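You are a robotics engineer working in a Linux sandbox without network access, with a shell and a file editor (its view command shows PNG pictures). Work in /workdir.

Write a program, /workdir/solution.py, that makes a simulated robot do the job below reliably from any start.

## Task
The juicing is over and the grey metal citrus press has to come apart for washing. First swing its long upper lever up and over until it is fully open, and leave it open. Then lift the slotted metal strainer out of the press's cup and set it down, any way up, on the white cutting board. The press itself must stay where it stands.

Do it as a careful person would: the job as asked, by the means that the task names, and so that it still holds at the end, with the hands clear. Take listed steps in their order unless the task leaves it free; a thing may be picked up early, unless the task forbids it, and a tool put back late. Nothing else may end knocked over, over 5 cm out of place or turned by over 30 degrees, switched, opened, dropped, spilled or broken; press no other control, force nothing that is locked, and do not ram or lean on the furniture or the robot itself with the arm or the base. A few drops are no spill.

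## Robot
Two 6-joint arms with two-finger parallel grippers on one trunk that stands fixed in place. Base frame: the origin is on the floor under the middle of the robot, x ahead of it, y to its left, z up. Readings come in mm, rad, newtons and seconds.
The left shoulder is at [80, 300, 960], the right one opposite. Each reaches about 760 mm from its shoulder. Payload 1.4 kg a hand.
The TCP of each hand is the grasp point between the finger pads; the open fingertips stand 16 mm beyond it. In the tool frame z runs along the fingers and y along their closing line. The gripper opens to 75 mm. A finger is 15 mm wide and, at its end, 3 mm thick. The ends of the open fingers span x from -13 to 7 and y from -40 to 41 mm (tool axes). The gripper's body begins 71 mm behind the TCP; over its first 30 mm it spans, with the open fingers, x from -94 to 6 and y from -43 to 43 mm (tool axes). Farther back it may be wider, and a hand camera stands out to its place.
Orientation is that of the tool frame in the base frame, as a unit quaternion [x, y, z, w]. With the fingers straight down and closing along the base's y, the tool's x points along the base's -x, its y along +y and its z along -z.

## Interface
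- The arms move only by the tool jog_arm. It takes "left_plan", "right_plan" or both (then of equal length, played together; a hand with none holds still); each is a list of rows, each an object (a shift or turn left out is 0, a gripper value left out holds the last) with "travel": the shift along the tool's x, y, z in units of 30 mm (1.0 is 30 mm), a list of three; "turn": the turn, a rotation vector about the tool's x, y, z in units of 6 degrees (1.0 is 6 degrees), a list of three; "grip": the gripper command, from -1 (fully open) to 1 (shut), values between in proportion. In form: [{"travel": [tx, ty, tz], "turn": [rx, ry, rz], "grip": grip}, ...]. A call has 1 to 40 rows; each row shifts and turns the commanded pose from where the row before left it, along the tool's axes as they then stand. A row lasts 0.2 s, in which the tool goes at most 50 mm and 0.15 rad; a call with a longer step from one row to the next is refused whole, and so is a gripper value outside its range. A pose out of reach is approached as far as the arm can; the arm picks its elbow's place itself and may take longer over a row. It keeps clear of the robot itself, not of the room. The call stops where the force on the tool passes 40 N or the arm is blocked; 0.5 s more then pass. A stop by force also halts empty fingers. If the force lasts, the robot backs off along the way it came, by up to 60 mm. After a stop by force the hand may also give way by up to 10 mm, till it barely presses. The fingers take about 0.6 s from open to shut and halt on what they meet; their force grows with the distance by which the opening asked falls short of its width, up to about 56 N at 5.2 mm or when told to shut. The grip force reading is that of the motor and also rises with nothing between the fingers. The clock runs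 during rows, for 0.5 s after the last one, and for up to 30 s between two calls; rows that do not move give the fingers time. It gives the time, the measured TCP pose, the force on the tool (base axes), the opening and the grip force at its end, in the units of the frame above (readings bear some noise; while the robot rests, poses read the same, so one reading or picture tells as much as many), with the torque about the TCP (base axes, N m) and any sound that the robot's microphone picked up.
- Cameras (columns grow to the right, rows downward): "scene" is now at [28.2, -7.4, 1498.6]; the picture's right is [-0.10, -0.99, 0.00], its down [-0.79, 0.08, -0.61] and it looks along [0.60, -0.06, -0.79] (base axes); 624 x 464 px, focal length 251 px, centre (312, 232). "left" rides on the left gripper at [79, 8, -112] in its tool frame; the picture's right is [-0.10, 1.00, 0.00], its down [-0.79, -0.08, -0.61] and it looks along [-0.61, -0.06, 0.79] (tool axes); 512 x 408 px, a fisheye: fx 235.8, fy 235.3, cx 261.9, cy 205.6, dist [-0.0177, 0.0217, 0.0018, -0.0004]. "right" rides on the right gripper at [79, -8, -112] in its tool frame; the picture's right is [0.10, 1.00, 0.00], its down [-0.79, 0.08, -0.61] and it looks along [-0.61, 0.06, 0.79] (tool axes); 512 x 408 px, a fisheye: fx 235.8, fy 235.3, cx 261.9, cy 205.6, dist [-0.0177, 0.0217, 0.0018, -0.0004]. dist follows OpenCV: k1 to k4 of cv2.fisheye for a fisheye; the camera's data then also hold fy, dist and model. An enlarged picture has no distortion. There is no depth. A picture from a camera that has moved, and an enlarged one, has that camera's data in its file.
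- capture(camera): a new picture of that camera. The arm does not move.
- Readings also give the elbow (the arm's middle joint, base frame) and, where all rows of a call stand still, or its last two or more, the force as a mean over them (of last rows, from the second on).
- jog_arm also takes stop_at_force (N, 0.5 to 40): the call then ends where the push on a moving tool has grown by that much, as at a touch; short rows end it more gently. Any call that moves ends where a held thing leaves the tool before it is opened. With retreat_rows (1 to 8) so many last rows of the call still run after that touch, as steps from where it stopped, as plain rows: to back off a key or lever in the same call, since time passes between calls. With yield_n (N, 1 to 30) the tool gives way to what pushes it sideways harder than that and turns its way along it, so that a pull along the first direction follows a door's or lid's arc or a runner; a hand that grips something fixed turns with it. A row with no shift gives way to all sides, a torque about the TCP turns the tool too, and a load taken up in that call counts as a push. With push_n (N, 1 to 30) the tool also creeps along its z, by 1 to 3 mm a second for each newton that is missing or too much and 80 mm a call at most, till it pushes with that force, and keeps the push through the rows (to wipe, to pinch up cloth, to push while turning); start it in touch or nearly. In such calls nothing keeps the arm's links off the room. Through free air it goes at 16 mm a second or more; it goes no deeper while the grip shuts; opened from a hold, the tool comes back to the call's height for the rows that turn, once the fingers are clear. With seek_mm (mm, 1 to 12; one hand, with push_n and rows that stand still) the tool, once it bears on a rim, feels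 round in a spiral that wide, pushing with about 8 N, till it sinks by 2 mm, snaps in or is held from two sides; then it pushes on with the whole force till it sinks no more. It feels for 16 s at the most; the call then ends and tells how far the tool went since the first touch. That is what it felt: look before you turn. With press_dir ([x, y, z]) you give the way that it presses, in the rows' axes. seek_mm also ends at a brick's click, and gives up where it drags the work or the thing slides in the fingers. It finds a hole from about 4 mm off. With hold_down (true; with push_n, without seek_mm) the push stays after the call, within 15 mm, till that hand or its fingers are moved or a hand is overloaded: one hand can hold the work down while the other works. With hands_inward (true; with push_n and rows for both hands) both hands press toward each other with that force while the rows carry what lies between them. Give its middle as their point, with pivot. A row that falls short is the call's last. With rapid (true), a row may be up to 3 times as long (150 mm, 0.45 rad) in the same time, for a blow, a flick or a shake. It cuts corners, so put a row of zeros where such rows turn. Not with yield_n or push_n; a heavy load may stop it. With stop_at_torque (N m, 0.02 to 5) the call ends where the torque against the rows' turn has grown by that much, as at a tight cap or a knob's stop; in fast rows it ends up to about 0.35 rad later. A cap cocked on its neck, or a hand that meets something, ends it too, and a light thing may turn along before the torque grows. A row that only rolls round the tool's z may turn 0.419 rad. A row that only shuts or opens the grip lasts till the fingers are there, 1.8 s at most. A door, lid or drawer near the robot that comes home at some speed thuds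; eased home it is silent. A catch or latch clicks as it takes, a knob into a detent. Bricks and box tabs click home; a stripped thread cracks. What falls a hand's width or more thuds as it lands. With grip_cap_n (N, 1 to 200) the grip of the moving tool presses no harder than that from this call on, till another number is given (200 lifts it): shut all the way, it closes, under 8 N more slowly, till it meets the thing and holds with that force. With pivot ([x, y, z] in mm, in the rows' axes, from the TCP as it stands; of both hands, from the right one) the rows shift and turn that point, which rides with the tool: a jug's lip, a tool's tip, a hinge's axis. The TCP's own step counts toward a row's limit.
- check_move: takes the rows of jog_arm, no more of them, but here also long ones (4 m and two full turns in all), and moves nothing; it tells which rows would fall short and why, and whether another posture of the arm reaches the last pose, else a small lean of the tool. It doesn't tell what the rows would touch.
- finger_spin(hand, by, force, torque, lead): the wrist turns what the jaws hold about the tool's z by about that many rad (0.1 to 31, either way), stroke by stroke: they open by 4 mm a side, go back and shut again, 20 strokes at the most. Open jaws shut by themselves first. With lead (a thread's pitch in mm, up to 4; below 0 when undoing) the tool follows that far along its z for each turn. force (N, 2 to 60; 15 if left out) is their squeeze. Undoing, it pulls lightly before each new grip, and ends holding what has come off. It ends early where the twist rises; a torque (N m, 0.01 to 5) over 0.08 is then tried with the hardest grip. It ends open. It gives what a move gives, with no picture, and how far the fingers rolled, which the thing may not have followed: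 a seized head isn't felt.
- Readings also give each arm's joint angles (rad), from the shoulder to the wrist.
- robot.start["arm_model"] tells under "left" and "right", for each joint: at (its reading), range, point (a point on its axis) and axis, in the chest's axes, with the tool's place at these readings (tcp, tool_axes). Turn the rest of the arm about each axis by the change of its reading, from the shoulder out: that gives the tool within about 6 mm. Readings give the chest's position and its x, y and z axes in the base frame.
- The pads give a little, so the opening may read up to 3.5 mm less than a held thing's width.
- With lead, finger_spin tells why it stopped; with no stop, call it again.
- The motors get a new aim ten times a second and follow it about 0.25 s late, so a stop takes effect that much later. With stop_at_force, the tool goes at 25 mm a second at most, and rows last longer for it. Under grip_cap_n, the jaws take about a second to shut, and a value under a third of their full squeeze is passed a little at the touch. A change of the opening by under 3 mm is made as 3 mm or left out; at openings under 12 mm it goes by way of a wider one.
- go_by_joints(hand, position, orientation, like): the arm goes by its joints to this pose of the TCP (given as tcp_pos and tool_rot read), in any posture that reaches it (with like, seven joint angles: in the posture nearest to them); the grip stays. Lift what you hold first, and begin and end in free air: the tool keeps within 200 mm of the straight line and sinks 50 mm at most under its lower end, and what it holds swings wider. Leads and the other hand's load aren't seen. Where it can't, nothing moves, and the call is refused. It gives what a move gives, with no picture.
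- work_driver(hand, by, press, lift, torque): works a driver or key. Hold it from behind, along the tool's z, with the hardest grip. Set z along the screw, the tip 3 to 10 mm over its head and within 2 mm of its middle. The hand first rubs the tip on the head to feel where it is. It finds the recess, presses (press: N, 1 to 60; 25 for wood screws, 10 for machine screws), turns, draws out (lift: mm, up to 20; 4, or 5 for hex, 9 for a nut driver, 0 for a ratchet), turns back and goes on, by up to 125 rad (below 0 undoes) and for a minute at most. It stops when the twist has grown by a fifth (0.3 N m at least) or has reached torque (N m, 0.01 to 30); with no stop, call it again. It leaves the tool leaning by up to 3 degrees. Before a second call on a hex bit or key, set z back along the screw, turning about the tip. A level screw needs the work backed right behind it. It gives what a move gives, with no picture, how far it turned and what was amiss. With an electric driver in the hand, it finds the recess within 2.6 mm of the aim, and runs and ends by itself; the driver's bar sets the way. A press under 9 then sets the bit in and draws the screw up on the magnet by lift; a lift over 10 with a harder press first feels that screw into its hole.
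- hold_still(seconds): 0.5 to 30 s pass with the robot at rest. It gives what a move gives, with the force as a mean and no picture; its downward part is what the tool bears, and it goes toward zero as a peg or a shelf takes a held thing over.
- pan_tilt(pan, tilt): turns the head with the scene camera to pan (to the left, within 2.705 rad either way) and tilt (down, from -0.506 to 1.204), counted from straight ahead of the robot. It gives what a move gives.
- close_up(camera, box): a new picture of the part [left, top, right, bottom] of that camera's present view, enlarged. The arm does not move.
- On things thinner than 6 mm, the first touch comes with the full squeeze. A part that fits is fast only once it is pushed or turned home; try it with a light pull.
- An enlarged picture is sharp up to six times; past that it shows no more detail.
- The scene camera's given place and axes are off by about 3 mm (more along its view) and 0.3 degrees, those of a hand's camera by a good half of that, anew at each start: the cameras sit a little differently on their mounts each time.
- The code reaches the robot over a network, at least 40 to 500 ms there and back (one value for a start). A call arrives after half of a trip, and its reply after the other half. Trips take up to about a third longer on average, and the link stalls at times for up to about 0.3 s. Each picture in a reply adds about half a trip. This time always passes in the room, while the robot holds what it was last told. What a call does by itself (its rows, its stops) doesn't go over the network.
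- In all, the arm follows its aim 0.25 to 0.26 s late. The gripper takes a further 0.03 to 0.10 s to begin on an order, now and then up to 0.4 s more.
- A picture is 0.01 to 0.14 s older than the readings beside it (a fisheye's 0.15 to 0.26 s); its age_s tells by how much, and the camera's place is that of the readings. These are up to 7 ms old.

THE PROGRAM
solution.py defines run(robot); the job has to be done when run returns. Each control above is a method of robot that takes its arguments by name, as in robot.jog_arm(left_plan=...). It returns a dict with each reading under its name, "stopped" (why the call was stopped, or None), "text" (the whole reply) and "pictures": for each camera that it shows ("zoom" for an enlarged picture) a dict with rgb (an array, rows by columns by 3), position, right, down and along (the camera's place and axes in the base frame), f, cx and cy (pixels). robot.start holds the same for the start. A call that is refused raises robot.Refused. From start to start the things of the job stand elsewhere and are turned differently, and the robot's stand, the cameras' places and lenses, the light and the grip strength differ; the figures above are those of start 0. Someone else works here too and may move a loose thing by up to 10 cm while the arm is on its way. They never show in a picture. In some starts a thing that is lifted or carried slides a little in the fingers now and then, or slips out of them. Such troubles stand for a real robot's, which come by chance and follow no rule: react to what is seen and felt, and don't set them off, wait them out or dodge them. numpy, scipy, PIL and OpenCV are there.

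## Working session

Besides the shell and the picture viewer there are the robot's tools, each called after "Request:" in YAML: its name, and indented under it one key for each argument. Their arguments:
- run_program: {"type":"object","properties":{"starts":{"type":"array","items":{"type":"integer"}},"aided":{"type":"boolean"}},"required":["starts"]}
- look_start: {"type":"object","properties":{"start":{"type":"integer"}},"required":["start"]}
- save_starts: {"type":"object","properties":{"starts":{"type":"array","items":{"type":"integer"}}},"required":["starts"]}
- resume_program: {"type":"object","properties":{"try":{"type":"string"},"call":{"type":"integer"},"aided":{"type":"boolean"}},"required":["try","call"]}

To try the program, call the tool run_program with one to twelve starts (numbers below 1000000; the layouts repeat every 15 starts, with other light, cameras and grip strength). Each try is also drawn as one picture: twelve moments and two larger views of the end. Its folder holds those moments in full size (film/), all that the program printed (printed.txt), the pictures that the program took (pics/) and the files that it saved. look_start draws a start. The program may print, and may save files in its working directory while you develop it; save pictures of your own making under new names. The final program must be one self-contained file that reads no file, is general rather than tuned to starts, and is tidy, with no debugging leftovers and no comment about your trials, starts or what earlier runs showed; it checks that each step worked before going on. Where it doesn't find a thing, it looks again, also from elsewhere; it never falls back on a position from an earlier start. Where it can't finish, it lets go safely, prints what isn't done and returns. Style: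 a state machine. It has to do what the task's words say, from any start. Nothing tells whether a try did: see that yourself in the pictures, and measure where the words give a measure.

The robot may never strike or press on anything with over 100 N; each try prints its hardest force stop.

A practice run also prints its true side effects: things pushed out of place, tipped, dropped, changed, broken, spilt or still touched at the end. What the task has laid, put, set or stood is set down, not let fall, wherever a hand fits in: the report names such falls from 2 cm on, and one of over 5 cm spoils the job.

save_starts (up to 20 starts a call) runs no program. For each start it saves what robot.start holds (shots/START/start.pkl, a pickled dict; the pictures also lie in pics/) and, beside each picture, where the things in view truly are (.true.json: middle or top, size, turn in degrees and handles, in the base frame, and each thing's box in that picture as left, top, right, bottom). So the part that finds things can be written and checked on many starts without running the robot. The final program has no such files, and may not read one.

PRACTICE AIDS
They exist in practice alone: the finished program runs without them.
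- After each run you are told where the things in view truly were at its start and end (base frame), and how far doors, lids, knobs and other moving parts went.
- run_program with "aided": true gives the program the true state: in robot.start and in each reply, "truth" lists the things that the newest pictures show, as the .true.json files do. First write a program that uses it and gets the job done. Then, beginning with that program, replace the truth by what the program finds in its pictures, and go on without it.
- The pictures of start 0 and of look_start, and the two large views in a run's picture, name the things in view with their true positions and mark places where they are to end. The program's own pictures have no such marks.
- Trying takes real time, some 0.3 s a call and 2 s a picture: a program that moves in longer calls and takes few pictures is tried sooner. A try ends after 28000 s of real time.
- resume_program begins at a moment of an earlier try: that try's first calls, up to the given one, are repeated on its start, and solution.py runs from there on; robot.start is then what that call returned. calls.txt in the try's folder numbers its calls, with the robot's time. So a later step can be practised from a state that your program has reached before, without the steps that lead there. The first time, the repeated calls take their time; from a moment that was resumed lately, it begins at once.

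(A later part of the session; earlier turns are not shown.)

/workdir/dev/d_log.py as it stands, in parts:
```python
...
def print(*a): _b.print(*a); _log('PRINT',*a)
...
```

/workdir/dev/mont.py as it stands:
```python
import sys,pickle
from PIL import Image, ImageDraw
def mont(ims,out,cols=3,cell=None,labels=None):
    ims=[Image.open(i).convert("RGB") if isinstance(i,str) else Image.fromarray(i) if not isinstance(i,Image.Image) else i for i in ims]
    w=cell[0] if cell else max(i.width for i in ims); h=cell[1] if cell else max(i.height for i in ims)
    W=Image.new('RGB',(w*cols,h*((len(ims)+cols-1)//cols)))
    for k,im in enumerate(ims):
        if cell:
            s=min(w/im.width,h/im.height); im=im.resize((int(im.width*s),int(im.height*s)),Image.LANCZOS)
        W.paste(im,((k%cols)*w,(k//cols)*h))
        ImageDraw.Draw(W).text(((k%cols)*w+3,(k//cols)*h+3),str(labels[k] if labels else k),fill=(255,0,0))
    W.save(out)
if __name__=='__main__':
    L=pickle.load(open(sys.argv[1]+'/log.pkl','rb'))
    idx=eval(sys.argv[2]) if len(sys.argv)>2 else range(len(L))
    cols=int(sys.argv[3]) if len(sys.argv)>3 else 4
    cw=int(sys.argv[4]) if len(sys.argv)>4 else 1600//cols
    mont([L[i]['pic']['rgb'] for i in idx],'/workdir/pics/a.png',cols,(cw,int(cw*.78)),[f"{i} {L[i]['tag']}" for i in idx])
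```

Request:
run_program:
  starts: [102,103,104,105,106,107,108,109,110,111,112,113]

```text
start 102: the program ran to its end; ended at 290 s after 120 calls; force stops 0; side effects: none; picture: runs/024_start102/film.png
truly, at the start (base frame, mm): citrus press lever middle [526.0, 65.0, 994.0], turned to 143.0 degrees (shut 143.0, open 0.0); slotted strainer middle [528.0, 73.0, 962.0], turned 63.0 degrees; board top [544.0, -387.0, 921.0], turned 174.0 degrees; right front ring knob middle [140.0, 477.0, 840.0], turned to 0.0 degrees (shut 0.0, open 180.0); dark blue dishcloth middle [454.0, 487.0, 919.0], its own corners [[598.0, 481.0, 914.0], [482.0, 625.0, 916.0], [318.0, 490.0, 913.0], [424.0, 356.0, 918.0]], 82% lying open; right rear ring knob middle [75.0, 477.0, 840.0], turned to 0.0 degrees (shut 0.0, open 180.0); plastic board middle [544.0, -387.0, 915.0], turned 174.0 degrees; seasoning sachet middle [424.0, 270.0, 915.0], turned -140.0 degrees; bowl cupboard drawer middle [575.0, -197.0, 747.0], slid to 0.0 (shut 0.0, open 380.0); lemon half middle [535.0, -466.0, 937.0]; avocado chunk middle [550.0, 348.0, 934.0]; avocado chunk middle [534.0, 310.0, 936.0]; tomato piece middle [558.0, 353.0, 959.0]; tomato piece middle [571.0, 366.0, 963.0]; tomato piece middle [564.0, 336.0, 961.0]; lemon half middle [640.0, -338.0, 930.0]
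truly, at the end (base frame, mm): citrus press lever middle [567.0, 145.0, 1040.0], turned to -0.0 degrees (shut 143.0, open 0.0); slotted strainer middle [477.0, -350.0, 955.0], turned 169.0 degrees; board top [544.0, -387.0, 921.0], turned 174.0 degrees; seasoning sachet middle [424.0, 270.0, 915.0], turned -140.0 degrees; dark blue dishcloth middle [454.0, 487.0, 919.0], its own corners [[598.0, 481.0, 914.0], [482.0, 625.0, 916.0], [318.0, 490.0, 913.0], [424.0, 356.0, 918.0]], 82% lying open; avocado chunk middle [534.0, 310.0, 936.0]; tomato piece middle [558.0, 353.0, 959.0]; avocado chunk middle [550.0, 348.0, 934.0]; tablespoon middle [524.0, 265.0, 972.0], turned -11.0 degrees; avocado chunk middle [531.0, 275.0, 932.0]; tomato piece middle [564.0, 336.0, 961.0]; tomato piece middle [571.0, 366.0, 963.0]; tomato piece middle [576.0, 352.0, 964.0]; tomato piece middle [562.0, 292.0, 955.0]; right front ring knob middle [140.0, 477.0, 840.0], turned to 0.0 degrees (shut 0.0, open 180.0); tomato piece middle [572.0, 317.0, 954.0]
truly, parts that move: citrus press lever turns from 143 (shut) to 0 (open) degrees: 143 at the start, -0 to 143 on the way, -0 at the end; right front ring knob turns from 0 (shut) to 180 (open) degrees: 0 at the start, 0 to 0 on the way, 0 at the end; right rear ring knob turns from 0 (shut) to 180 (open) degrees: 0 at the start, 0 to 0 on the way, 0 at the end; bowl cupboard drawer slides from 0 (shut) to 380 (open) mm: 0 at the start, 0 to 0 on the way, 0 at the end
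lift_out: the right arm: stopped in row 17 (right hand): the held thing left the tool; the commanded pose is now the measured one
The lever is open and the strainer lies on the board.

start 103: the program ran to its end; ended at 113 s after 65 calls; force stops 0; side effects: none; picture: runs/024_start103/film.png
truly, at the start (base frame, mm): citrus press lever middle [526.0, 65.0, 994.0], turned to 143.0 degrees (shut 143.0, open 0.0); slotted strainer middle [528.0, 73.0, 962.0], turned 63.0 degrees; board top [540.0, -360.0, 921.0], turned -67.0 degrees; seasoning sachet middle [424.0, 270.0, 915.0], turned -140.0 degrees; lemon half middle [450.0, -299.0, 930.0]; avocado chunk middle [531.0, 275.0, 932.0]; avocado chunk middle [534.0, 310.0, 936.0]; dark blue dishcloth middle [454.0, 487.0, 919.0], its own corners [[598.0, 481.0, 914.0], [482.0, 625.0, 916.0], [318.0, 490.0, 913.0], [424.0, 356.0, 918.0]], 82% lying open; tomato piece middle [541.0, 266.0, 944.0]; tablespoon middle [524.0, 265.0, 972.0], turned -11.0 degrees; avocado chunk middle [550.0, 348.0, 934.0]; avocado chunk middle [561.0, 284.0, 937.0]; tomato piece middle [559.0, 273.0, 953.0]; tomato piece middle [562.0, 292.0, 955.0]; plastic board middle [540.0, -360.0, 915.0], turned -67.0 degrees; tomato piece middle [558.0, 353.0, 959.0]
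truly, at the end (base frame, mm): citrus press lever middle [567.0, 146.0, 1040.0], turned to -0.0 degrees (shut 143.0, open 0.0); slotted strainer middle [493.0, -398.0, 955.0], turned 170.0 degrees; board top [540.0, -360.0, 921.0], turned -67.0 degrees; seasoning sachet middle [424.0, 270.0, 915.0], turned -140.0 degrees; dark blue dishcloth middle [454.0, 487.0, 919.0], its own corners [[598.0, 481.0, 914.0], [482.0, 625.0, 916.0], [318.0, 490.0, 913.0], [424.0, 356.0, 918.0]], 82% lying open; avocado chunk middle [534.0, 310.0, 936.0]; tomato piece middle [558.0, 353.0, 959.0]; avocado chunk middle [550.0, 348.0, 934.0]; lemon half middle [450.0, -299.0, 930.0]; tomato piece middle [564.0, 336.0, 961.0]; tablespoon middle [524.0, 265.0, 972.0], turned -11.0 degrees; tomato piece middle [571.0, 366.0, 963.0]; avocado chunk middle [531.0, 275.0, 932.0]; right front ring knob middle [140.0, 477.0, 840.0], turned to 0.0 degrees (shut 0.0, open 180.0); tomato piece middle [576.0, 352.0, 964.0]; tomato piece middle [562.0, 292.0, 955.0]
truly, parts that move: citrus press lever turns from 143 (shut) to 0 (open) degrees: 143 at the start, -0 to 143 on the way, -0 at the end; right front ring knob turns from 0 (shut) to 180 (open) degrees: 0 at the start, 0 to 0 on the way, 0 at the end; bowl cupboard drawer slides from 0 (shut) to 380 (open) mm: 0 at the start, 0 to 0 on the way, 0 at the end
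The lever is open and the strainer lies on the board.

start 104: the program ran to its end; ended at 114 s after 73 calls; force stops 0; side effects: none; picture: runs/024_start104/film.png
truly, at the start (base frame, mm): citrus press lever middle [526.0, 65.0, 994.0], turned to 143.0 degrees (shut 143.0, open 0.0); slotted strainer middle [528.0, 73.0, 962.0], turned 63.0 degrees; board top [521.0, -397.0, 921.0], turned 97.0 degrees; right front ring knob middle [140.0, 477.0, 840.0], turned to 0.0 degrees (shut 0.0, open 180.0); lemon half middle [442.0, -406.0, 937.0]; dark blue dishcloth middle [454.0, 487.0, 919.0], its own corners [[598.0, 481.0, 914.0], [482.0, 625.0, 916.0], [318.0, 490.0, 913.0], [424.0, 356.0, 918.0]], 82% lying open; right rear ring knob middle [75.0, 477.0, 840.0], turned to 0.0 degrees (shut 0.0, open 180.0); plastic board middle [521.0, -397.0, 915.0], turned 97.0 degrees; seasoning sachet middle [424.0, 270.0, 915.0], turned -140.0 degrees; lemon middle [472.0, -493.0, 949.0], turned 127.0 degrees; bowl cupboard drawer middle [575.0, -197.0, 747.0], slid to 0.0 (shut 0.0, open 380.0); avocado chunk middle [550.0, 348.0, 934.0]; tomato piece middle [558.0, 353.0, 959.0]; avocado chunk middle [534.0, 310.0, 936.0]; tomato piece middle [571.0, 366.0, 963.0]; dial middle [480.0, 710.0, 958.0], turned to 0.0 degrees (shut 0.0, open 355.0)
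truly, at the end (base frame, mm): citrus press lever middle [565.0, 145.0, 1040.0], turned to -0.0 degrees (shut 143.0, open 0.0); slotted strainer middle [512.0, -321.0, 955.0], turned 174.0 degrees; board top [521.0, -397.0, 921.0], turned 97.0 degrees; seasoning sachet middle [424.0, 270.0, 915.0], turned -140.0 degrees; lemon half middle [442.0, -406.0, 937.0]; dark blue dishcloth middle [454.0, 487.0, 919.0], its own corners [[598.0, 481.0, 914.0], [482.0, 625.0, 916.0], [318.0, 490.0, 913.0], [424.0, 356.0, 918.0]], 82% lying open; lemon middle [472.0, -493.0, 949.0], turned 127.0 degrees; avocado chunk middle [534.0, 310.0, 936.0]; tomato piece middle [558.0, 353.0, 959.0]; avocado chunk middle [550.0, 348.0, 934.0]; tomato piece middle [564.0, 336.0, 961.0]; tablespoon middle [524.0, 265.0, 972.0], turned -11.0 degrees; avocado chunk middle [531.0, 275.0, 932.0]; tomato piece middle [571.0, 366.0, 963.0]; right front ring knob middle [140.0, 477.0, 840.0], turned to 0.0 degrees (shut 0.0, open 180.0); tomato piece middle [576.0, 352.0, 964.0]
truly, parts that move: citrus press lever turns from 143 (shut) to 0 (open) degrees: 143 at the start, -0 to 143 on the way, -0 at the end; right front ring knob turns from 0 (shut) to 180 (open) degrees: 0 at the start, 0 to 0 on the way, 0 at the end; right rear ring knob turns from 0 (shut) to 180 (open) degrees: 0 at the start, 0 to 0 on the way, 0 at the end; bowl cupboard drawer slides from 0 (shut) to 380 (open) mm: 0 at the start, 0 to 0 on the way, 0 at the end; dial turns from 0 (shut) to 355 (open) degrees: 0 at the start, 0 to 0 on the way, 0 at the end
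The lever is open and the strainer lies on the board.

start 105: the program ran to its end; ended at 338 s after 115 calls; force stops 0; side effects: none; picture: runs/024_start105/film.png
truly, at the start (base frame, mm): citrus press lever middle [576.0, 115.0, 994.0], turned to 143.0 degrees (shut 143.0, open 0.0); slotted strainer middle [578.0, 123.0, 962.0], turned 63.0 degrees; board top [550.0, -287.0, 921.0], turned 1.0 degrees; seasoning sachet middle [474.0, 320.0, 915.0], turned -140.0 degrees; lemon half middle [461.0, -348.0, 930.0]; lemon middle [459.0, -228.0, 949.0], turned 31.0 degrees; right front ring knob middle [190.0, 527.0, 840.0], turned to 0.0 degrees (shut 0.0, open 180.0); plastic board middle [550.0, -287.0, 915.0], turned 1.0 degrees; avocado chunk middle [581.0, 325.0, 932.0]; avocado chunk middle [584.0, 360.0, 936.0]; tomato piece middle [591.0, 316.0, 944.0]; tablespoon middle [574.0, 315.0, 972.0], turned -11.0 degrees; lemon half middle [549.0, -207.0, 937.0]; tomato piece middle [609.0, 323.0, 953.0]; avocado chunk middle [611.0, 334.0, 937.0]; dark blue dishcloth middle [504.0, 537.0, 919.0], its own corners [[648.0, 531.0, 914.0], [532.0, 675.0, 916.0], [368.0, 540.0, 913.0], [474.0, 406.0, 918.0]], 82% lying open
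truly, at the end (base frame, mm): citrus press lever middle [617.0, 195.0, 1040.0], turned to -0.0 degrees (shut 143.0, open 0.0); slotted strainer middle [594.0, -324.0, 955.0], turned 175.0 degrees; board top [550.0, -287.0, 921.0], turned 1.0 degrees; seasoning sachet middle [474.0, 320.0, 915.0], turned -140.0 degrees; lemon half middle [461.0, -348.0, 930.0]; right front ring knob middle [190.0, 527.0, 840.0], turned to 0.0 degrees (shut 0.0, open 180.0); dark blue dishcloth middle [504.0, 537.0, 919.0], its own corners [[648.0, 531.0, 914.0], [532.0, 675.0, 916.0], [368.0, 540.0, 913.0], [474.0, 406.0, 918.0]], 82% lying open; avocado chunk middle [584.0, 360.0, 936.0]; tablespoon middle [574.0, 315.0, 972.0], turned -11.0 degrees; avocado chunk middle [581.0, 325.0, 932.0]; tomato piece middle [608.0, 403.0, 959.0]; avocado chunk middle [600.0, 398.0, 934.0]; tomato piece middle [614.0, 386.0, 961.0]; tomato piece middle [612.0, 342.0, 955.0]; tomato piece middle [621.0, 416.0, 963.0]; avocado chunk middle [611.0, 334.0, 937.0]
truly, parts that move: citrus press lever turns from 143 (shut) to 0 (open) degrees: 143 at the start, -0 to 143 on the way, -0 at the end; right front ring knob turns from 0 (shut) to 180 (open) degrees: 0 at the start, 0 to 0 on the way, 0 at the end; bowl cupboard drawer slides from 0 (shut) to 380 (open) mm: 0 at the start, 0 to 0 on the way, 0 at the end; right rear ring knob turns from 0 (shut) to 180 (open) degrees: 0 at the start, 0 to 0 on the way, 0 at the end
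lift_out: the right arm: stopped in row 16 (right hand): the held thing left the tool; the commanded pose is now the measured one
The lever is open and the strainer lies on the board.

start 106: the program ran to its end; ended at 115 s after 71 calls; force stops 0; side effects: none; picture: runs/024_start106/film.png
truly, at the start (base frame, mm): citrus press lever middle [526.0, 65.0, 994.0], turned to 143.0 degrees (shut 143.0, open 0.0); slotted strainer middle [528.0, 73.0, 962.0], turned 63.0 degrees; board top [474.0, -292.0, 921.0], turned -95.0 degrees; seasoning sachet middle [424.0, 270.0, 915.0], turned -140.0 degrees; avocado chunk middle [531.0, 275.0, 932.0]; tablespoon middle [524.0, 265.0, 972.0], turned -11.0 degrees; avocado chunk middle [534.0, 310.0, 936.0]; tomato piece middle [541.0, 266.0, 944.0]; dark blue dishcloth middle [454.0, 487.0, 919.0], its own corners [[598.0, 481.0, 914.0], [482.0, 625.0, 916.0], [318.0, 490.0, 913.0], [424.0, 356.0, 918.0]], 82% lying open; tomato piece middle [562.0, 292.0, 955.0]; avocado chunk middle [550.0, 348.0, 934.0]; tomato piece middle [558.0, 353.0, 959.0]; tomato piece middle [564.0, 336.0, 961.0]; avocado chunk middle [561.0, 284.0, 937.0]; tomato piece middle [572.0, 317.0, 954.0]; tomato piece middle [571.0, 366.0, 963.0]
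truly, at the end (base frame, mm): citrus press lever middle [565.0, 144.0, 1040.0], turned to -0.0 degrees (shut 143.0, open 0.0); slotted strainer middle [442.0, -323.0, 955.0], turned 176.0 degrees; board top [474.0, -292.0, 921.0], turned -95.0 degrees; seasoning sachet middle [424.0, 270.0, 915.0], turned -140.0 degrees; dark blue dishcloth middle [454.0, 487.0, 919.0], its own corners [[598.0, 481.0, 914.0], [482.0, 625.0, 916.0], [318.0, 490.0, 913.0], [424.0, 356.0, 918.0]], 82% lying open; avocado chunk middle [534.0, 310.0, 936.0]; tomato piece middle [558.0, 353.0, 959.0]; avocado chunk middle [550.0, 348.0, 934.0]; tablespoon middle [524.0, 265.0, 972.0], turned -11.0 degrees; tomato piece middle [564.0, 336.0, 961.0]; avocado chunk middle [531.0, 275.0, 932.0]; right front ring knob middle [140.0, 477.0, 840.0], turned to 0.0 degrees (shut 0.0, open 180.0); tomato piece middle [576.0, 352.0, 964.0]; tomato piece middle [572.0, 317.0, 954.0]; avocado chunk middle [574.0, 377.0, 930.0]; avocado chunk middle [561.0, 284.0, 937.0]
truly, parts that move: citrus press lever turns from 143 (shut) to 0 (open) degrees: 143 at the start, -0 to 143 on the way, -0 at the end; right front ring knob turns from 0 (shut) to 180 (open) degrees: 0 at the start, 0 to 0 on the way, 0 at the end; bowl cupboard drawer slides from 0 (shut) to 380 (open) mm: 0 at the start, 0 to 0 on the way, 0 at the end
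The lever is open and the strainer lies on the board.

start 107: the program ran to its end; ended at 362 s after 125 calls; force stops 0; side effects: none; picture: runs/024_start107/film.png
truly, at the start (base frame, mm): citrus press lever middle [526.0, 165.0, 994.0], turned to 143.0 degrees (shut 143.0, open 0.0); slotted strainer middle [528.0, 173.0, 962.0], turned 63.0 degrees; board top [442.0, -252.0, 921.0], turned 90.0 degrees; seasoning sachet middle [424.0, 370.0, 915.0], turned -140.0 degrees; lemon middle [382.0, -342.0, 949.0], turned 120.0 degrees; tablespoon middle [524.0, 365.0, 972.0], turned -11.0 degrees; lemon half middle [362.0, -252.0, 937.0]; avocado chunk middle [531.0, 375.0, 932.0]; avocado chunk middle [534.0, 410.0, 936.0]; citrus press middle [509.0, 131.0, 960.0], turned 63.0 degrees; tomato piece middle [562.0, 392.0, 955.0]; avocado chunk middle [561.0, 384.0, 937.0]; peeled avocado half middle [578.0, 348.0, 929.0]; lemon half middle [502.0, -342.0, 930.0]; tomato piece middle [564.0, 436.0, 961.0]; avocado chunk middle [550.0, 448.0, 934.0]
truly, at the end (base frame, mm): citrus press lever middle [564.0, 240.0, 1040.0], turned to -0.0 degrees (shut 143.0, open 0.0); slotted strainer middle [438.0, -179.0, 955.0], turned -163.0 degrees; board top [442.0, -252.0, 921.0], turned 90.0 degrees; seasoning sachet middle [424.0, 370.0, 915.0], turned -140.0 degrees; lemon middle [389.0, -331.0, 949.0], turned 123.0 degrees; tablespoon middle [524.0, 365.0, 972.0], turned -11.0 degrees; avocado chunk middle [531.0, 375.0, 932.0]; lemon half middle [362.0, -252.0, 937.0]; avocado chunk middle [534.0, 410.0, 936.0]; tomato piece middle [562.0, 392.0, 955.0]; tomato piece middle [558.0, 453.0, 959.0]; tomato piece middle [564.0,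 436.0, 961.0]; avocado chunk middle [550.0, 448.0, 934.0]; avocado chunk middle [561.0, 384.0, 937.0]; tomato piece middle [572.0, 417.0, 954.0]; serving bowl middle [510.0, -605.0, 960.0], turned 90.0 degrees
truly, parts that move: citrus press lever turns from 143 (shut) to 0 (open) degrees: 143 at the start, -0 to 143 on the way, -0 at the end; bowl cupboard drawer slides from 0 (shut) to 380 (open) mm: 0 at the start, 0 to 0 on the way, 0 at the end
lift_out: the right arm: stopped in row 10 (right hand): the held thing left the tool; the commanded pose is now the measured one
The lever is open and the strainer lies on the board.

start 108: the program ran to its end; ended at 117 s after 64 calls; force stops 0; side effects: none; picture: runs/024_start108/film.png
truly, at the start (base frame, mm): citrus press lever middle [576.0, 65.0, 994.0], turned to 143.0 degrees (shut 143.0, open 0.0); slotted strainer middle [578.0, 73.0, 962.0], turned 63.0 degrees; board top [560.0, -324.0, 921.0], turned 90.0 degrees; seasoning sachet middle [474.0, 270.0, 915.0], turned -140.0 degrees; lemon half middle [480.0, -324.0, 937.0]; right front ring knob middle [190.0, 477.0, 840.0], turned to 0.0 degrees (shut 0.0, open 180.0); lemon middle [500.0, -414.0, 949.0], turned 120.0 degrees; plastic board middle [560.0, -324.0, 915.0], turned 90.0 degrees; dark blue dishcloth middle [504.0, 487.0, 919.0], its own corners [[648.0, 481.0, 914.0], [532.0, 625.0, 916.0], [368.0, 490.0, 913.0], [474.0, 356.0, 918.0]], 82% lying open; avocado chunk middle [581.0, 275.0, 932.0]; avocado chunk middle [584.0, 310.0, 936.0]; tomato piece middle [591.0, 266.0, 944.0]; tablespoon middle [574.0, 265.0, 972.0], turned -11.0 degrees; avocado chunk middle [600.0, 348.0, 934.0]; avocado chunk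 middle [611.0, 284.0, 937.0]; tomato piece middle [609.0, 273.0, 953.0]
truly, at the end (base frame, mm): citrus press lever middle [612.0, 143.0, 1040.0], turned to -0.0 degrees (shut 143.0, open 0.0); slotted strainer middle [518.0, -217.0, 955.0], turned -169.0 degrees; board top [560.0, -324.0, 921.0], turned 90.0 degrees; seasoning sachet middle [474.0, 270.0, 915.0], turned -140.0 degrees; right front ring knob middle [190.0, 477.0, 840.0], turned to 0.0 degrees (shut 0.0, open 180.0); dark blue dishcloth middle [504.0, 487.0, 919.0], its own corners [[648.0, 481.0, 914.0], [532.0, 625.0, 916.0], [368.0, 490.0, 913.0], [474.0, 356.0, 918.0]], 82% lying open; lemon middle [500.0, -414.0, 949.0], turned 120.0 degrees; lemon half middle [480.0, -324.0, 937.0]; avocado chunk middle [584.0, 310.0, 936.0]; tomato piece middle [608.0, 353.0, 959.0]; avocado chunk middle [600.0, 348.0, 934.0]; avocado chunk middle [581.0, 275.0, 932.0]; tablespoon middle [574.0, 265.0, 972.0], turned -11.0 degrees; tomato piece middle [614.0, 336.0, 961.0]; tomato piece middle [621.0, 366.0, 963.0]; tomato piece middle [612.0, 292.0, 955.0]
truly, parts that move: citrus press lever turns from 143 (shut) to 0 (open) degrees: 143 at the start, -0 to 143 on the way, -0 at the end; right front ring knob turns from 0 (shut) to 180 (open) degrees: 0 at the start, 0 to 0 on the way, 0 at the end; bowl cupboard drawer slides from 0 (shut) to 380 (open) mm: 0 at the start, 0 to 0 on the way, 0 at the end
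The lever is open and the strainer lies on the board.

start 109: the program ran to its end; ended at 126 s after 75 calls; force stops 0; side effects: none; picture: runs/024_start109/film.png
truly, at the start (base frame, mm): citrus press lever middle [526.0, 65.0, 994.0], turned to 143.0 degrees (shut 143.0, open 0.0); slotted strainer middle [528.0, 73.0, 962.0], turned 63.0 degrees; board top [510.0, -417.0, 921.0], turned 90.0 degrees; right front ring knob middle [140.0, 477.0, 840.0], turned to 0.0 degrees (shut 0.0, open 180.0); lemon half middle [430.0, -417.0, 937.0]; dark blue dishcloth middle [454.0, 487.0, 919.0], its own corners [[598.0, 481.0, 914.0], [482.0, 625.0, 916.0], [318.0, 490.0, 913.0], [424.0, 356.0, 918.0]], 82% lying open; right rear ring knob middle [75.0, 477.0, 840.0], turned to 0.0 degrees (shut 0.0, open 180.0); plastic board middle [510.0, -417.0, 915.0], turned 90.0 degrees; seasoning sachet middle [424.0, 270.0, 915.0], turned -140.0 degrees; lemon middle [450.0, -507.0, 949.0], turned 120.0 degrees; bowl cupboard drawer middle [575.0, -197.0, 747.0], slid to 0.0 (shut 0.0, open 380.0); avocado chunk middle [550.0, 348.0, 934.0]; avocado chunk middle [534.0, 310.0, 936.0]; tomato piece middle [558.0, 353.0, 959.0]; tomato piece middle [571.0, 366.0, 963.0]; tomato piece middle [564.0, 336.0, 961.0]
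truly, at the end (base frame, mm): citrus press lever middle [566.0, 144.0, 1040.0], turned to -0.0 degrees (shut 143.0, open 0.0); slotted strainer middle [514.0, -337.0, 955.0], turned 175.0 degrees; board top [510.0, -417.0, 921.0], turned 90.0 degrees; lemon middle [450.0, -507.0, 949.0], turned 120.0 degrees; seasoning sachet middle [424.0, 270.0, 915.0], turned -140.0 degrees; lemon half middle [430.0, -417.0, 937.0]; dark blue dishcloth middle [454.0, 487.0, 919.0], its own corners [[598.0, 481.0, 914.0], [482.0, 625.0, 916.0], [318.0, 490.0, 913.0], [424.0, 356.0, 918.0]], 82% lying open; avocado chunk middle [534.0, 310.0, 936.0]; tomato piece middle [558.0, 353.0, 959.0]; avocado chunk middle [550.0, 348.0, 934.0]; tablespoon middle [524.0, 265.0, 972.0], turned -11.0 degrees; avocado chunk middle [531.0, 275.0, 932.0]; tomato piece middle [564.0, 336.0, 961.0]; tomato piece middle [571.0, 366.0, 963.0]; right front ring knob middle [140.0, 477.0, 840.0], turned to 0.0 degrees (shut 0.0, open 180.0); tomato piece middle [562.0, 292.0, 955.0]
truly, parts that move: citrus press lever turns from 143 (shut) to 0 (open) degrees: 143 at the start, -0 to 143 on the way, -0 at the end; right front ring knob turns from 0 (shut) to 180 (open) degrees: 0 at the start, 0 to 0 on the way, 0 at the end; right rear ring knob turns from 0 (shut) to 180 (open) degrees: 0 at the start, 0 to 0 on the way, 0 at the end; bowl cupboard drawer slides from 0 (shut) to 380 (open) mm: 0 at the start, 0 to 0 on the way, 0 at the end
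The lever is open and the strainer lies on the board.

start 110: the program ran to its end; ended at 130 s after 64 calls; force stops 0; side effects: none; picture: runs/024_start110/film.png
truly, at the start (base frame, mm): citrus press lever middle [626.0, 65.0, 994.0], turned to 143.0 degrees (shut 143.0, open 0.0); slotted strainer middle [628.0, 73.0, 962.0], turned 63.0 degrees; board top [575.0, -328.0, 921.0], turned -102.0 degrees; seasoning sachet middle [524.0, 270.0, 915.0], turned -140.0 degrees; avocado chunk middle [631.0, 275.0, 932.0]; right front ring knob middle [240.0, 477.0, 840.0], turned to 0.0 degrees (shut 0.0, open 180.0); avocado chunk middle [634.0, 310.0, 936.0]; dark blue dishcloth middle [554.0, 487.0, 919.0], its own corners [[698.0, 481.0, 914.0], [582.0, 625.0, 916.0], [418.0, 490.0, 913.0], [524.0, 356.0, 918.0]], 82% lying open; lemon half middle [534.0, -228.0, 930.0]; tomato piece middle [641.0, 266.0, 944.0]; tablespoon middle [624.0, 265.0, 972.0], turned -11.0 degrees; avocado chunk middle [650.0, 348.0, 934.0]; avocado chunk middle [661.0, 284.0, 937.0]; tomato piece middle [662.0, 292.0, 955.0]; plastic board middle [575.0, -328.0, 915.0], turned -102.0 degrees; tomato piece middle [658.0, 353.0, 959.0]
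truly, at the end (base frame, mm): citrus press lever middle [664.0, 144.0, 1040.0], turned to -0.0 degrees (shut 143.0, open 0.0); slotted strainer middle [522.0, -391.0, 955.0], turned 174.0 degrees; board top [575.0, -328.0, 921.0], turned -102.0 degrees; right front ring knob middle [240.0, 477.0, 840.0], turned to 0.0 degrees (shut 0.0, open 180.0); right rear ring knob middle [175.0, 477.0, 840.0], turned to 0.0 degrees (shut 0.0, open 180.0); seasoning sachet middle [524.0, 270.0, 915.0], turned -140.0 degrees; dark blue dishcloth middle [554.0, 487.0, 919.0], its own corners [[698.0, 481.0, 914.0], [582.0, 625.0, 916.0], [418.0, 490.0, 913.0], [524.0, 356.0, 918.0]], 82% lying open; avocado chunk middle [634.0, 310.0, 936.0]; avocado chunk middle [631.0, 275.0, 932.0]; tablespoon middle [624.0, 265.0, 972.0], turned -11.0 degrees; avocado chunk middle [650.0, 348.0, 934.0]; tomato piece middle [658.0, 353.0, 959.0]; tomato piece middle [664.0, 336.0, 961.0]; tomato piece middle [671.0, 366.0, 963.0]; plastic board middle [575.0, -328.0, 915.0], turned -102.0 degrees; tomato piece middle [676.0, 352.0, 964.0]
truly, parts that move: citrus press lever turns from 143 (shut) to 0 (open) degrees: 143 at the start, -0 to 143 on the way, -0 at the end; right front ring knob turns from 0 (shut) to 180 (open) degrees: 0 at the start, 0 to 0 on the way, 0 at the end; right rear ring knob turns from 0 (shut) to 180 (open) degrees: 0 at the start, 0 to 0 on the way, 0 at the end; bowl cupboard drawer slides from 0 (shut) to 380 (open) mm: 0 at the start, 0 to 0 on the way, 0 at the end
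The lever is open and the strainer lies on the board.

start 111: the program ran to its end; ended at 106 s after 65 calls; force stops 0; side effects: none; picture: runs/024_start111/film.png
truly, at the start (base frame, mm): citrus press lever middle [526.0, 115.0, 994.0], turned to 143.0 degrees (shut 143.0, open 0.0); slotted strainer middle [528.0, 123.0, 962.0], turned 63.0 degrees; board top [549.0, -326.0, 921.0], turned -72.0 degrees; seasoning sachet middle [424.0, 320.0, 915.0], turned -140.0 degrees; lemon half middle [464.0, -259.0, 930.0]; avocado chunk middle [531.0, 325.0, 932.0]; tomato piece middle [541.0, 316.0, 944.0]; plastic board middle [549.0, -326.0, 915.0], turned -72.0 degrees; tablespoon middle [524.0, 315.0, 972.0], turned -11.0 degrees; avocado chunk middle [534.0, 360.0, 936.0]; citrus press middle [509.0, 81.0, 960.0], turned 63.0 degrees; tomato piece middle [559.0, 323.0, 953.0]; avocado chunk middle [561.0, 334.0, 937.0]; tomato piece middle [562.0, 342.0, 955.0]; peeled avocado half middle [578.0, 298.0, 929.0]; lemon middle [578.0, -222.0, 949.0], turned -42.0 degrees
truly, at the end (base frame, mm): citrus press lever middle [565.0, 193.0, 1040.0], turned to -0.0 degrees (shut 143.0, open 0.0); slotted strainer middle [518.0, -384.0, 955.0], turned 166.0 degrees; board top [549.0, -326.0, 921.0], turned -72.0 degrees; seasoning sachet middle [424.0, 320.0, 915.0], turned -140.0 degrees; dark blue dishcloth middle [454.0, 537.0, 919.0], its own corners [[598.0, 531.0, 914.0], [482.0, 675.0, 916.0], [318.0, 540.0, 913.0], [424.0, 406.0, 918.0]], 82% lying open; avocado chunk middle [534.0, 360.0, 936.0]; tablespoon middle [524.0, 315.0, 972.0], turned -11.0 degrees; avocado chunk middle [531.0, 325.0, 932.0]; tomato piece middle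 [541.0, 316.0, 944.0]; tomato piece middle [558.0, 403.0, 959.0]; avocado chunk middle [550.0, 398.0, 934.0]; tomato piece middle [564.0, 386.0, 961.0]; tomato piece middle [562.0, 342.0, 955.0]; tomato piece middle [559.0, 323.0, 953.0]; tomato piece middle [571.0, 416.0, 963.0]; tomato piece middle [572.0, 367.0, 954.0]
truly, parts that move: citrus press lever turns from 143 (shut) to 0 (open) degrees: 143 at the start, -0 to 143 on the way, -0 at the end; bowl cupboard drawer slides from 0 (shut) to 380 (open) mm: 0 at the start, 0 to 0 on the way, 0 at the end
The lever is open and the strainer lies on the board.

start 112: the program ran to its end; ended at 109 s after 67 calls; force stops 0; side effects: none; picture: runs/024_start112/film.png
truly, at the start (base frame, mm): citrus press lever middle [526.0, 65.0, 994.0], turned to 143.0 degrees (shut 143.0, open 0.0); slotted strainer middle [528.0, 73.0, 962.0], turned 63.0 degrees; board top [493.0, -338.0, 921.0], turned -93.0 degrees; lemon half middle [438.0, -245.0, 930.0]; plastic board middle [493.0, -338.0, 915.0], turned -93.0 degrees; right front ring knob middle [140.0, 477.0, 840.0], turned to 0.0 degrees (shut 0.0, open 180.0); dark blue dishcloth middle [454.0, 487.0, 919.0], its own corners [[598.0, 481.0, 914.0], [482.0, 625.0, 916.0], [318.0, 490.0, 913.0], [424.0, 356.0, 918.0]], 82% lying open; right rear ring knob middle [75.0, 477.0, 840.0], turned to 0.0 degrees (shut 0.0, open 180.0); lemon middle [558.0, -251.0, 949.0], turned -63.0 degrees; lemon half middle [573.0, -342.0, 937.0]; seasoning sachet middle [424.0, 270.0, 915.0], turned -140.0 degrees; bowl cupboard drawer middle [575.0, -197.0, 747.0], slid to 0.0 (shut 0.0, open 380.0); avocado chunk middle [550.0, 348.0,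 934.0]; tomato piece middle [558.0, 353.0, 959.0]; avocado chunk middle [534.0, 310.0, 936.0]; dial middle [480.0, 710.0, 958.0], turned to 0.0 degrees (shut 0.0, open 355.0)
truly, at the end (base frame, mm): citrus press lever middle [566.0, 145.0, 1040.0], turned to -0.0 degrees (shut 143.0, open 0.0); slotted strainer middle [440.0, -370.0, 955.0], turned 172.0 degrees; board top [493.0, -338.0, 921.0], turned -93.0 degrees; seasoning sachet middle [424.0, 270.0, 915.0], turned -140.0 degrees; dark blue dishcloth middle [454.0, 487.0, 919.0], its own corners [[598.0, 481.0, 914.0], [482.0, 625.0, 916.0], [318.0, 490.0, 913.0], [424.0, 356.0, 918.0]], 82% lying open; avocado chunk middle [534.0, 310.0, 936.0]; tomato piece middle [558.0, 353.0, 959.0]; avocado chunk middle [550.0, 348.0, 934.0]; tablespoon middle [524.0, 265.0, 972.0], turned -11.0 degrees; tomato piece middle [564.0, 336.0, 961.0]; avocado chunk middle [531.0, 275.0, 932.0]; tomato piece middle [576.0, 352.0, 964.0]; right front ring knob middle [140.0, 477.0, 840.0], turned to 0.0 degrees (shut 0.0, open 180.0); avocado chunk middle [561.0, 284.0, 937.0]; avocado chunk middle [574.0, 377.0, 930.0]; flat avocado slice middle [587.0, 352.0, 949.0]
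truly, parts that move: citrus press lever turns from 143 (shut) to 0 (open) degrees: 143 at the start, -0 to 143 on the way, -0 at the end; right front ring knob turns from 0 (shut) to 180 (open) degrees: 0 at the start, 0 to 0 on the way, 0 at the end; right rear ring knob turns from 0 (shut) to 180 (open) degrees: 0 at the start, 0 to 0 on the way, 0 at the end; bowl cupboard drawer slides from 0 (shut) to 380 (open) mm: 0 at the start, 0 to 0 on the way, 0 at the end; dial turns from 0 (shut) to 355 (open) degrees: 0 at the start, 0 to 0 on the way, 0 at the end
The lever is open and the strainer lies on the board.

start 113: the program ran to its end; ended at 114 s after 71 calls; force stops 0; side effects: none; picture: runs/024_start113/film.png
truly, at the start (base frame, mm): citrus press lever middle [526.0, 65.0, 994.0], turned to 143.0 degrees (shut 143.0, open 0.0); slotted strainer middle [528.0, 73.0, 962.0], turned 63.0 degrees; board top [459.0, -380.0, 921.0], turned 90.0 degrees; seasoning sachet middle [424.0, 270.0, 915.0], turned -140.0 degrees; lemon middle [399.0, -470.0, 949.0], turned 120.0 degrees; lemon half middle [379.0, -380.0, 937.0]; avocado chunk middle [531.0, 275.0, 932.0]; tablespoon middle [524.0, 265.0, 972.0], turned -11.0 degrees; avocado chunk middle [534.0, 310.0, 936.0]; plastic board middle [459.0, -380.0, 915.0], turned 90.0 degrees; dark blue dishcloth middle [454.0, 487.0, 919.0], its own corners [[598.0, 481.0, 914.0], [482.0, 625.0, 916.0], [318.0, 490.0, 913.0], [424.0, 356.0, 918.0]], 82% lying open; tomato piece middle [562.0, 292.0, 955.0]; avocado chunk middle [550.0, 348.0, 934.0]; tomato piece middle [558.0, 353.0, 959.0]; tomato piece middle [564.0, 336.0, 961.0]; avocado chunk middle [561.0, 284.0, 937.0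]
truly, at the end (base frame, mm): citrus press lever middle [565.0, 144.0, 1040.0], turned to -0.0 degrees (shut 143.0, open 0.0); slotted strainer middle [450.0, -296.0, 955.0], turned 179.0 degrees; board top [459.0, -380.0, 921.0], turned 90.0 degrees; lemon middle [406.0, -459.0, 949.0], turned 123.0 degrees; lemon half middle [379.0, -380.0, 937.0]; seasoning sachet middle [424.0, 270.0, 915.0], turned -140.0 degrees; dark blue dishcloth middle [454.0, 487.0, 919.0], its own corners [[598.0, 481.0, 914.0], [482.0, 625.0, 916.0], [318.0, 490.0, 913.0], [424.0, 356.0, 918.0]], 82% lying open; plastic board middle [459.0, -380.0, 915.0], turned 90.0 degrees; avocado chunk middle [534.0, 310.0, 936.0]; tomato piece middle [558.0, 353.0, 959.0]; avocado chunk middle [550.0, 348.0, 934.0]; tomato piece middle [564.0, 336.0, 961.0]; tablespoon middle [524.0, 265.0, 972.0], turned -11.0 degrees; avocado chunk middle [531.0, 275.0, 932.0]; right front ring knob middle [140.0, 477.0, 840.0], turned to 0.0 degrees (shut 0.0, open 180.0); tomato piece middle [562.0, 292.0, 955.0]
truly, parts that move: citrus press lever turns from 143 (shut) to 0 (open) degrees: 143 at the start, -0 to 143 on the way, -0 at the end; right front ring knob turns from 0 (shut) to 180 (open) degrees: 0 at the start, 0 to 0 on the way, 0 at the end; bowl cupboard drawer slides from 0 (shut) to 380 (open) mm: 0 at the start, 0 to 0 on the way, 0 at the end; pepper mill head turns from 0 (shut) to 360 (open) degrees: 0 at the start, 0 to 0 on the way, 0 at the end
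The lever is open and the strainer lies on the board.
```

```bash
cd /workdir/dev && cmp full.py ../solution.py && echo same && python - <<'E'
import numpy as np,glob,json
from PIL import Image
from mont import mont
# start: board x,y,yaw ; strainer x,y (from the run's report)
D={102:(544,-387,174,477,-350),103:(540,-360,-67,493,-398),104:(521,-397,97,512,-321),105:(550,-287,1,594,-324),106:(474,-292,-95,442,-323),107:(442,-252,90,438,-179),108:(560,-324,90,518,-217),109:(510,-417,90,514,-337),110:(575,-328,-102,522,-391),111:(549,-326,-72,518,-384),112:(493,-338,-93,440,-370),113:(459,-380,90,450,-296)}
for s,(x,y,a,u,v) in D.items():
    c,n=np.cos(np.radians(a)),np.sin(np.radians(a)); p=np.array([(u-x)*c+(v-y)*n,-(u-x)*n+(v-y)*c]); print(s,'middle inside edge by %.0f'%(np.array([190,130])-abs(p)).min(),end='; ')
ims=[];lab=[]
def crop(P):
    d=json.load(open(P[:-3]+'json')); q=np.array([540,-110,950])-d['position']; u=d['cx']+d['f']*(q@d['right'])/(q@d['along']); v=d['cy']+d['f']*(q@d['down'])/(q@d['along'])
    return Image.open(P).convert('RGB').crop((int(u-170),int(v-100),int(u+190),int(v+80)))
for s in D: ims.append(crop(sorted(glob.glob(f'../runs/024_start{s}/pics/*scene.png'))[-1])); lab.append(f'{s} end')
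for s in (102,105,107): ims.append(crop(sorted(glob.glob(f'../runs/024_start{s}/pics/*scene.png'))[3])); lab.append(f'{s} after slip')
mont(ims,'/tmp/m.png',3,(540,270),lab)
E
```

```text
same
102 middle inside edge by 100; 103 middle inside edge by 72; 104 middle inside edge by 113; 105 middle inside edge by 92; 106 middle inside edge by 101; 107 middle inside edge by 117; 108 middle inside edge by 83; 109 middle inside edge by 110; 110 middle inside edge by 91; 111 middle inside edge by 83; 112 middle inside edge by 79; 113 middle inside edge by 106; 
```

View /tmp/m.png

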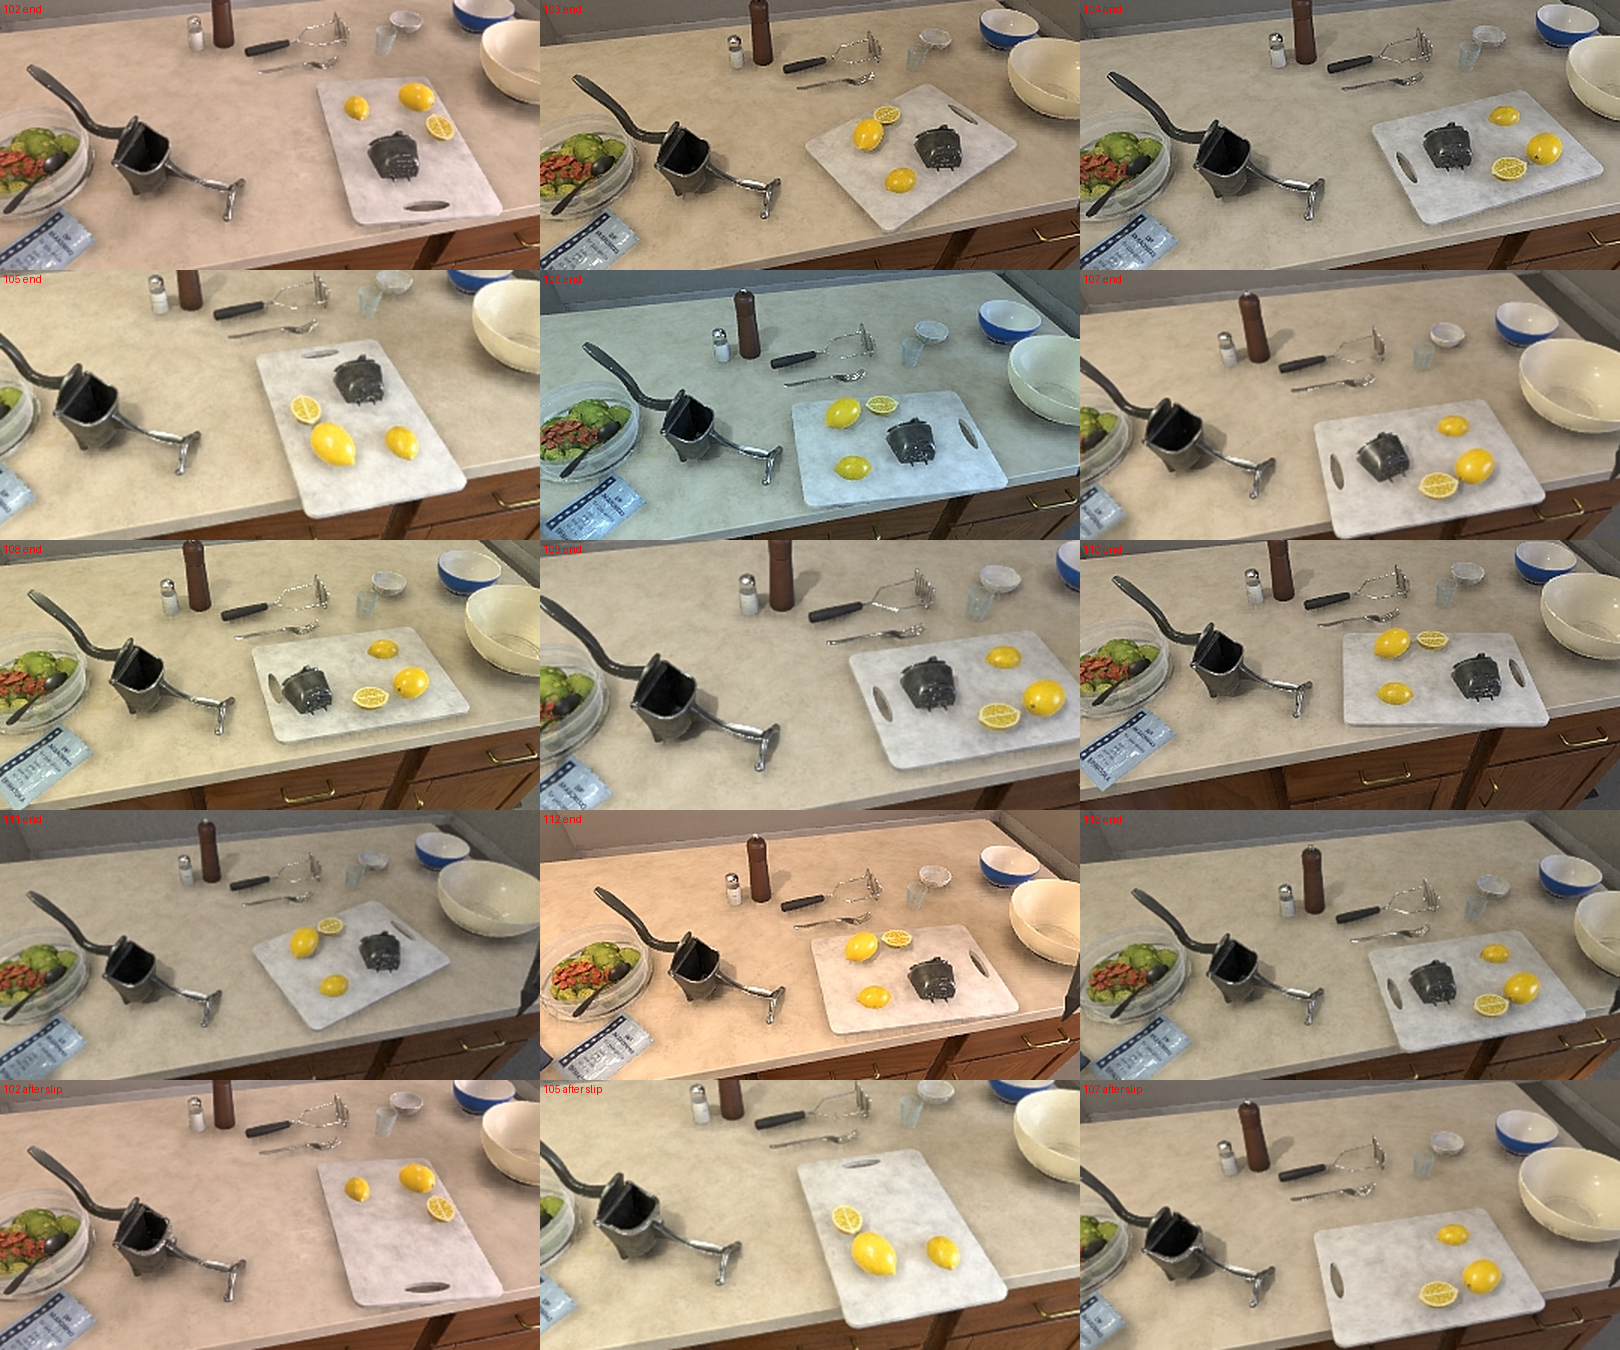

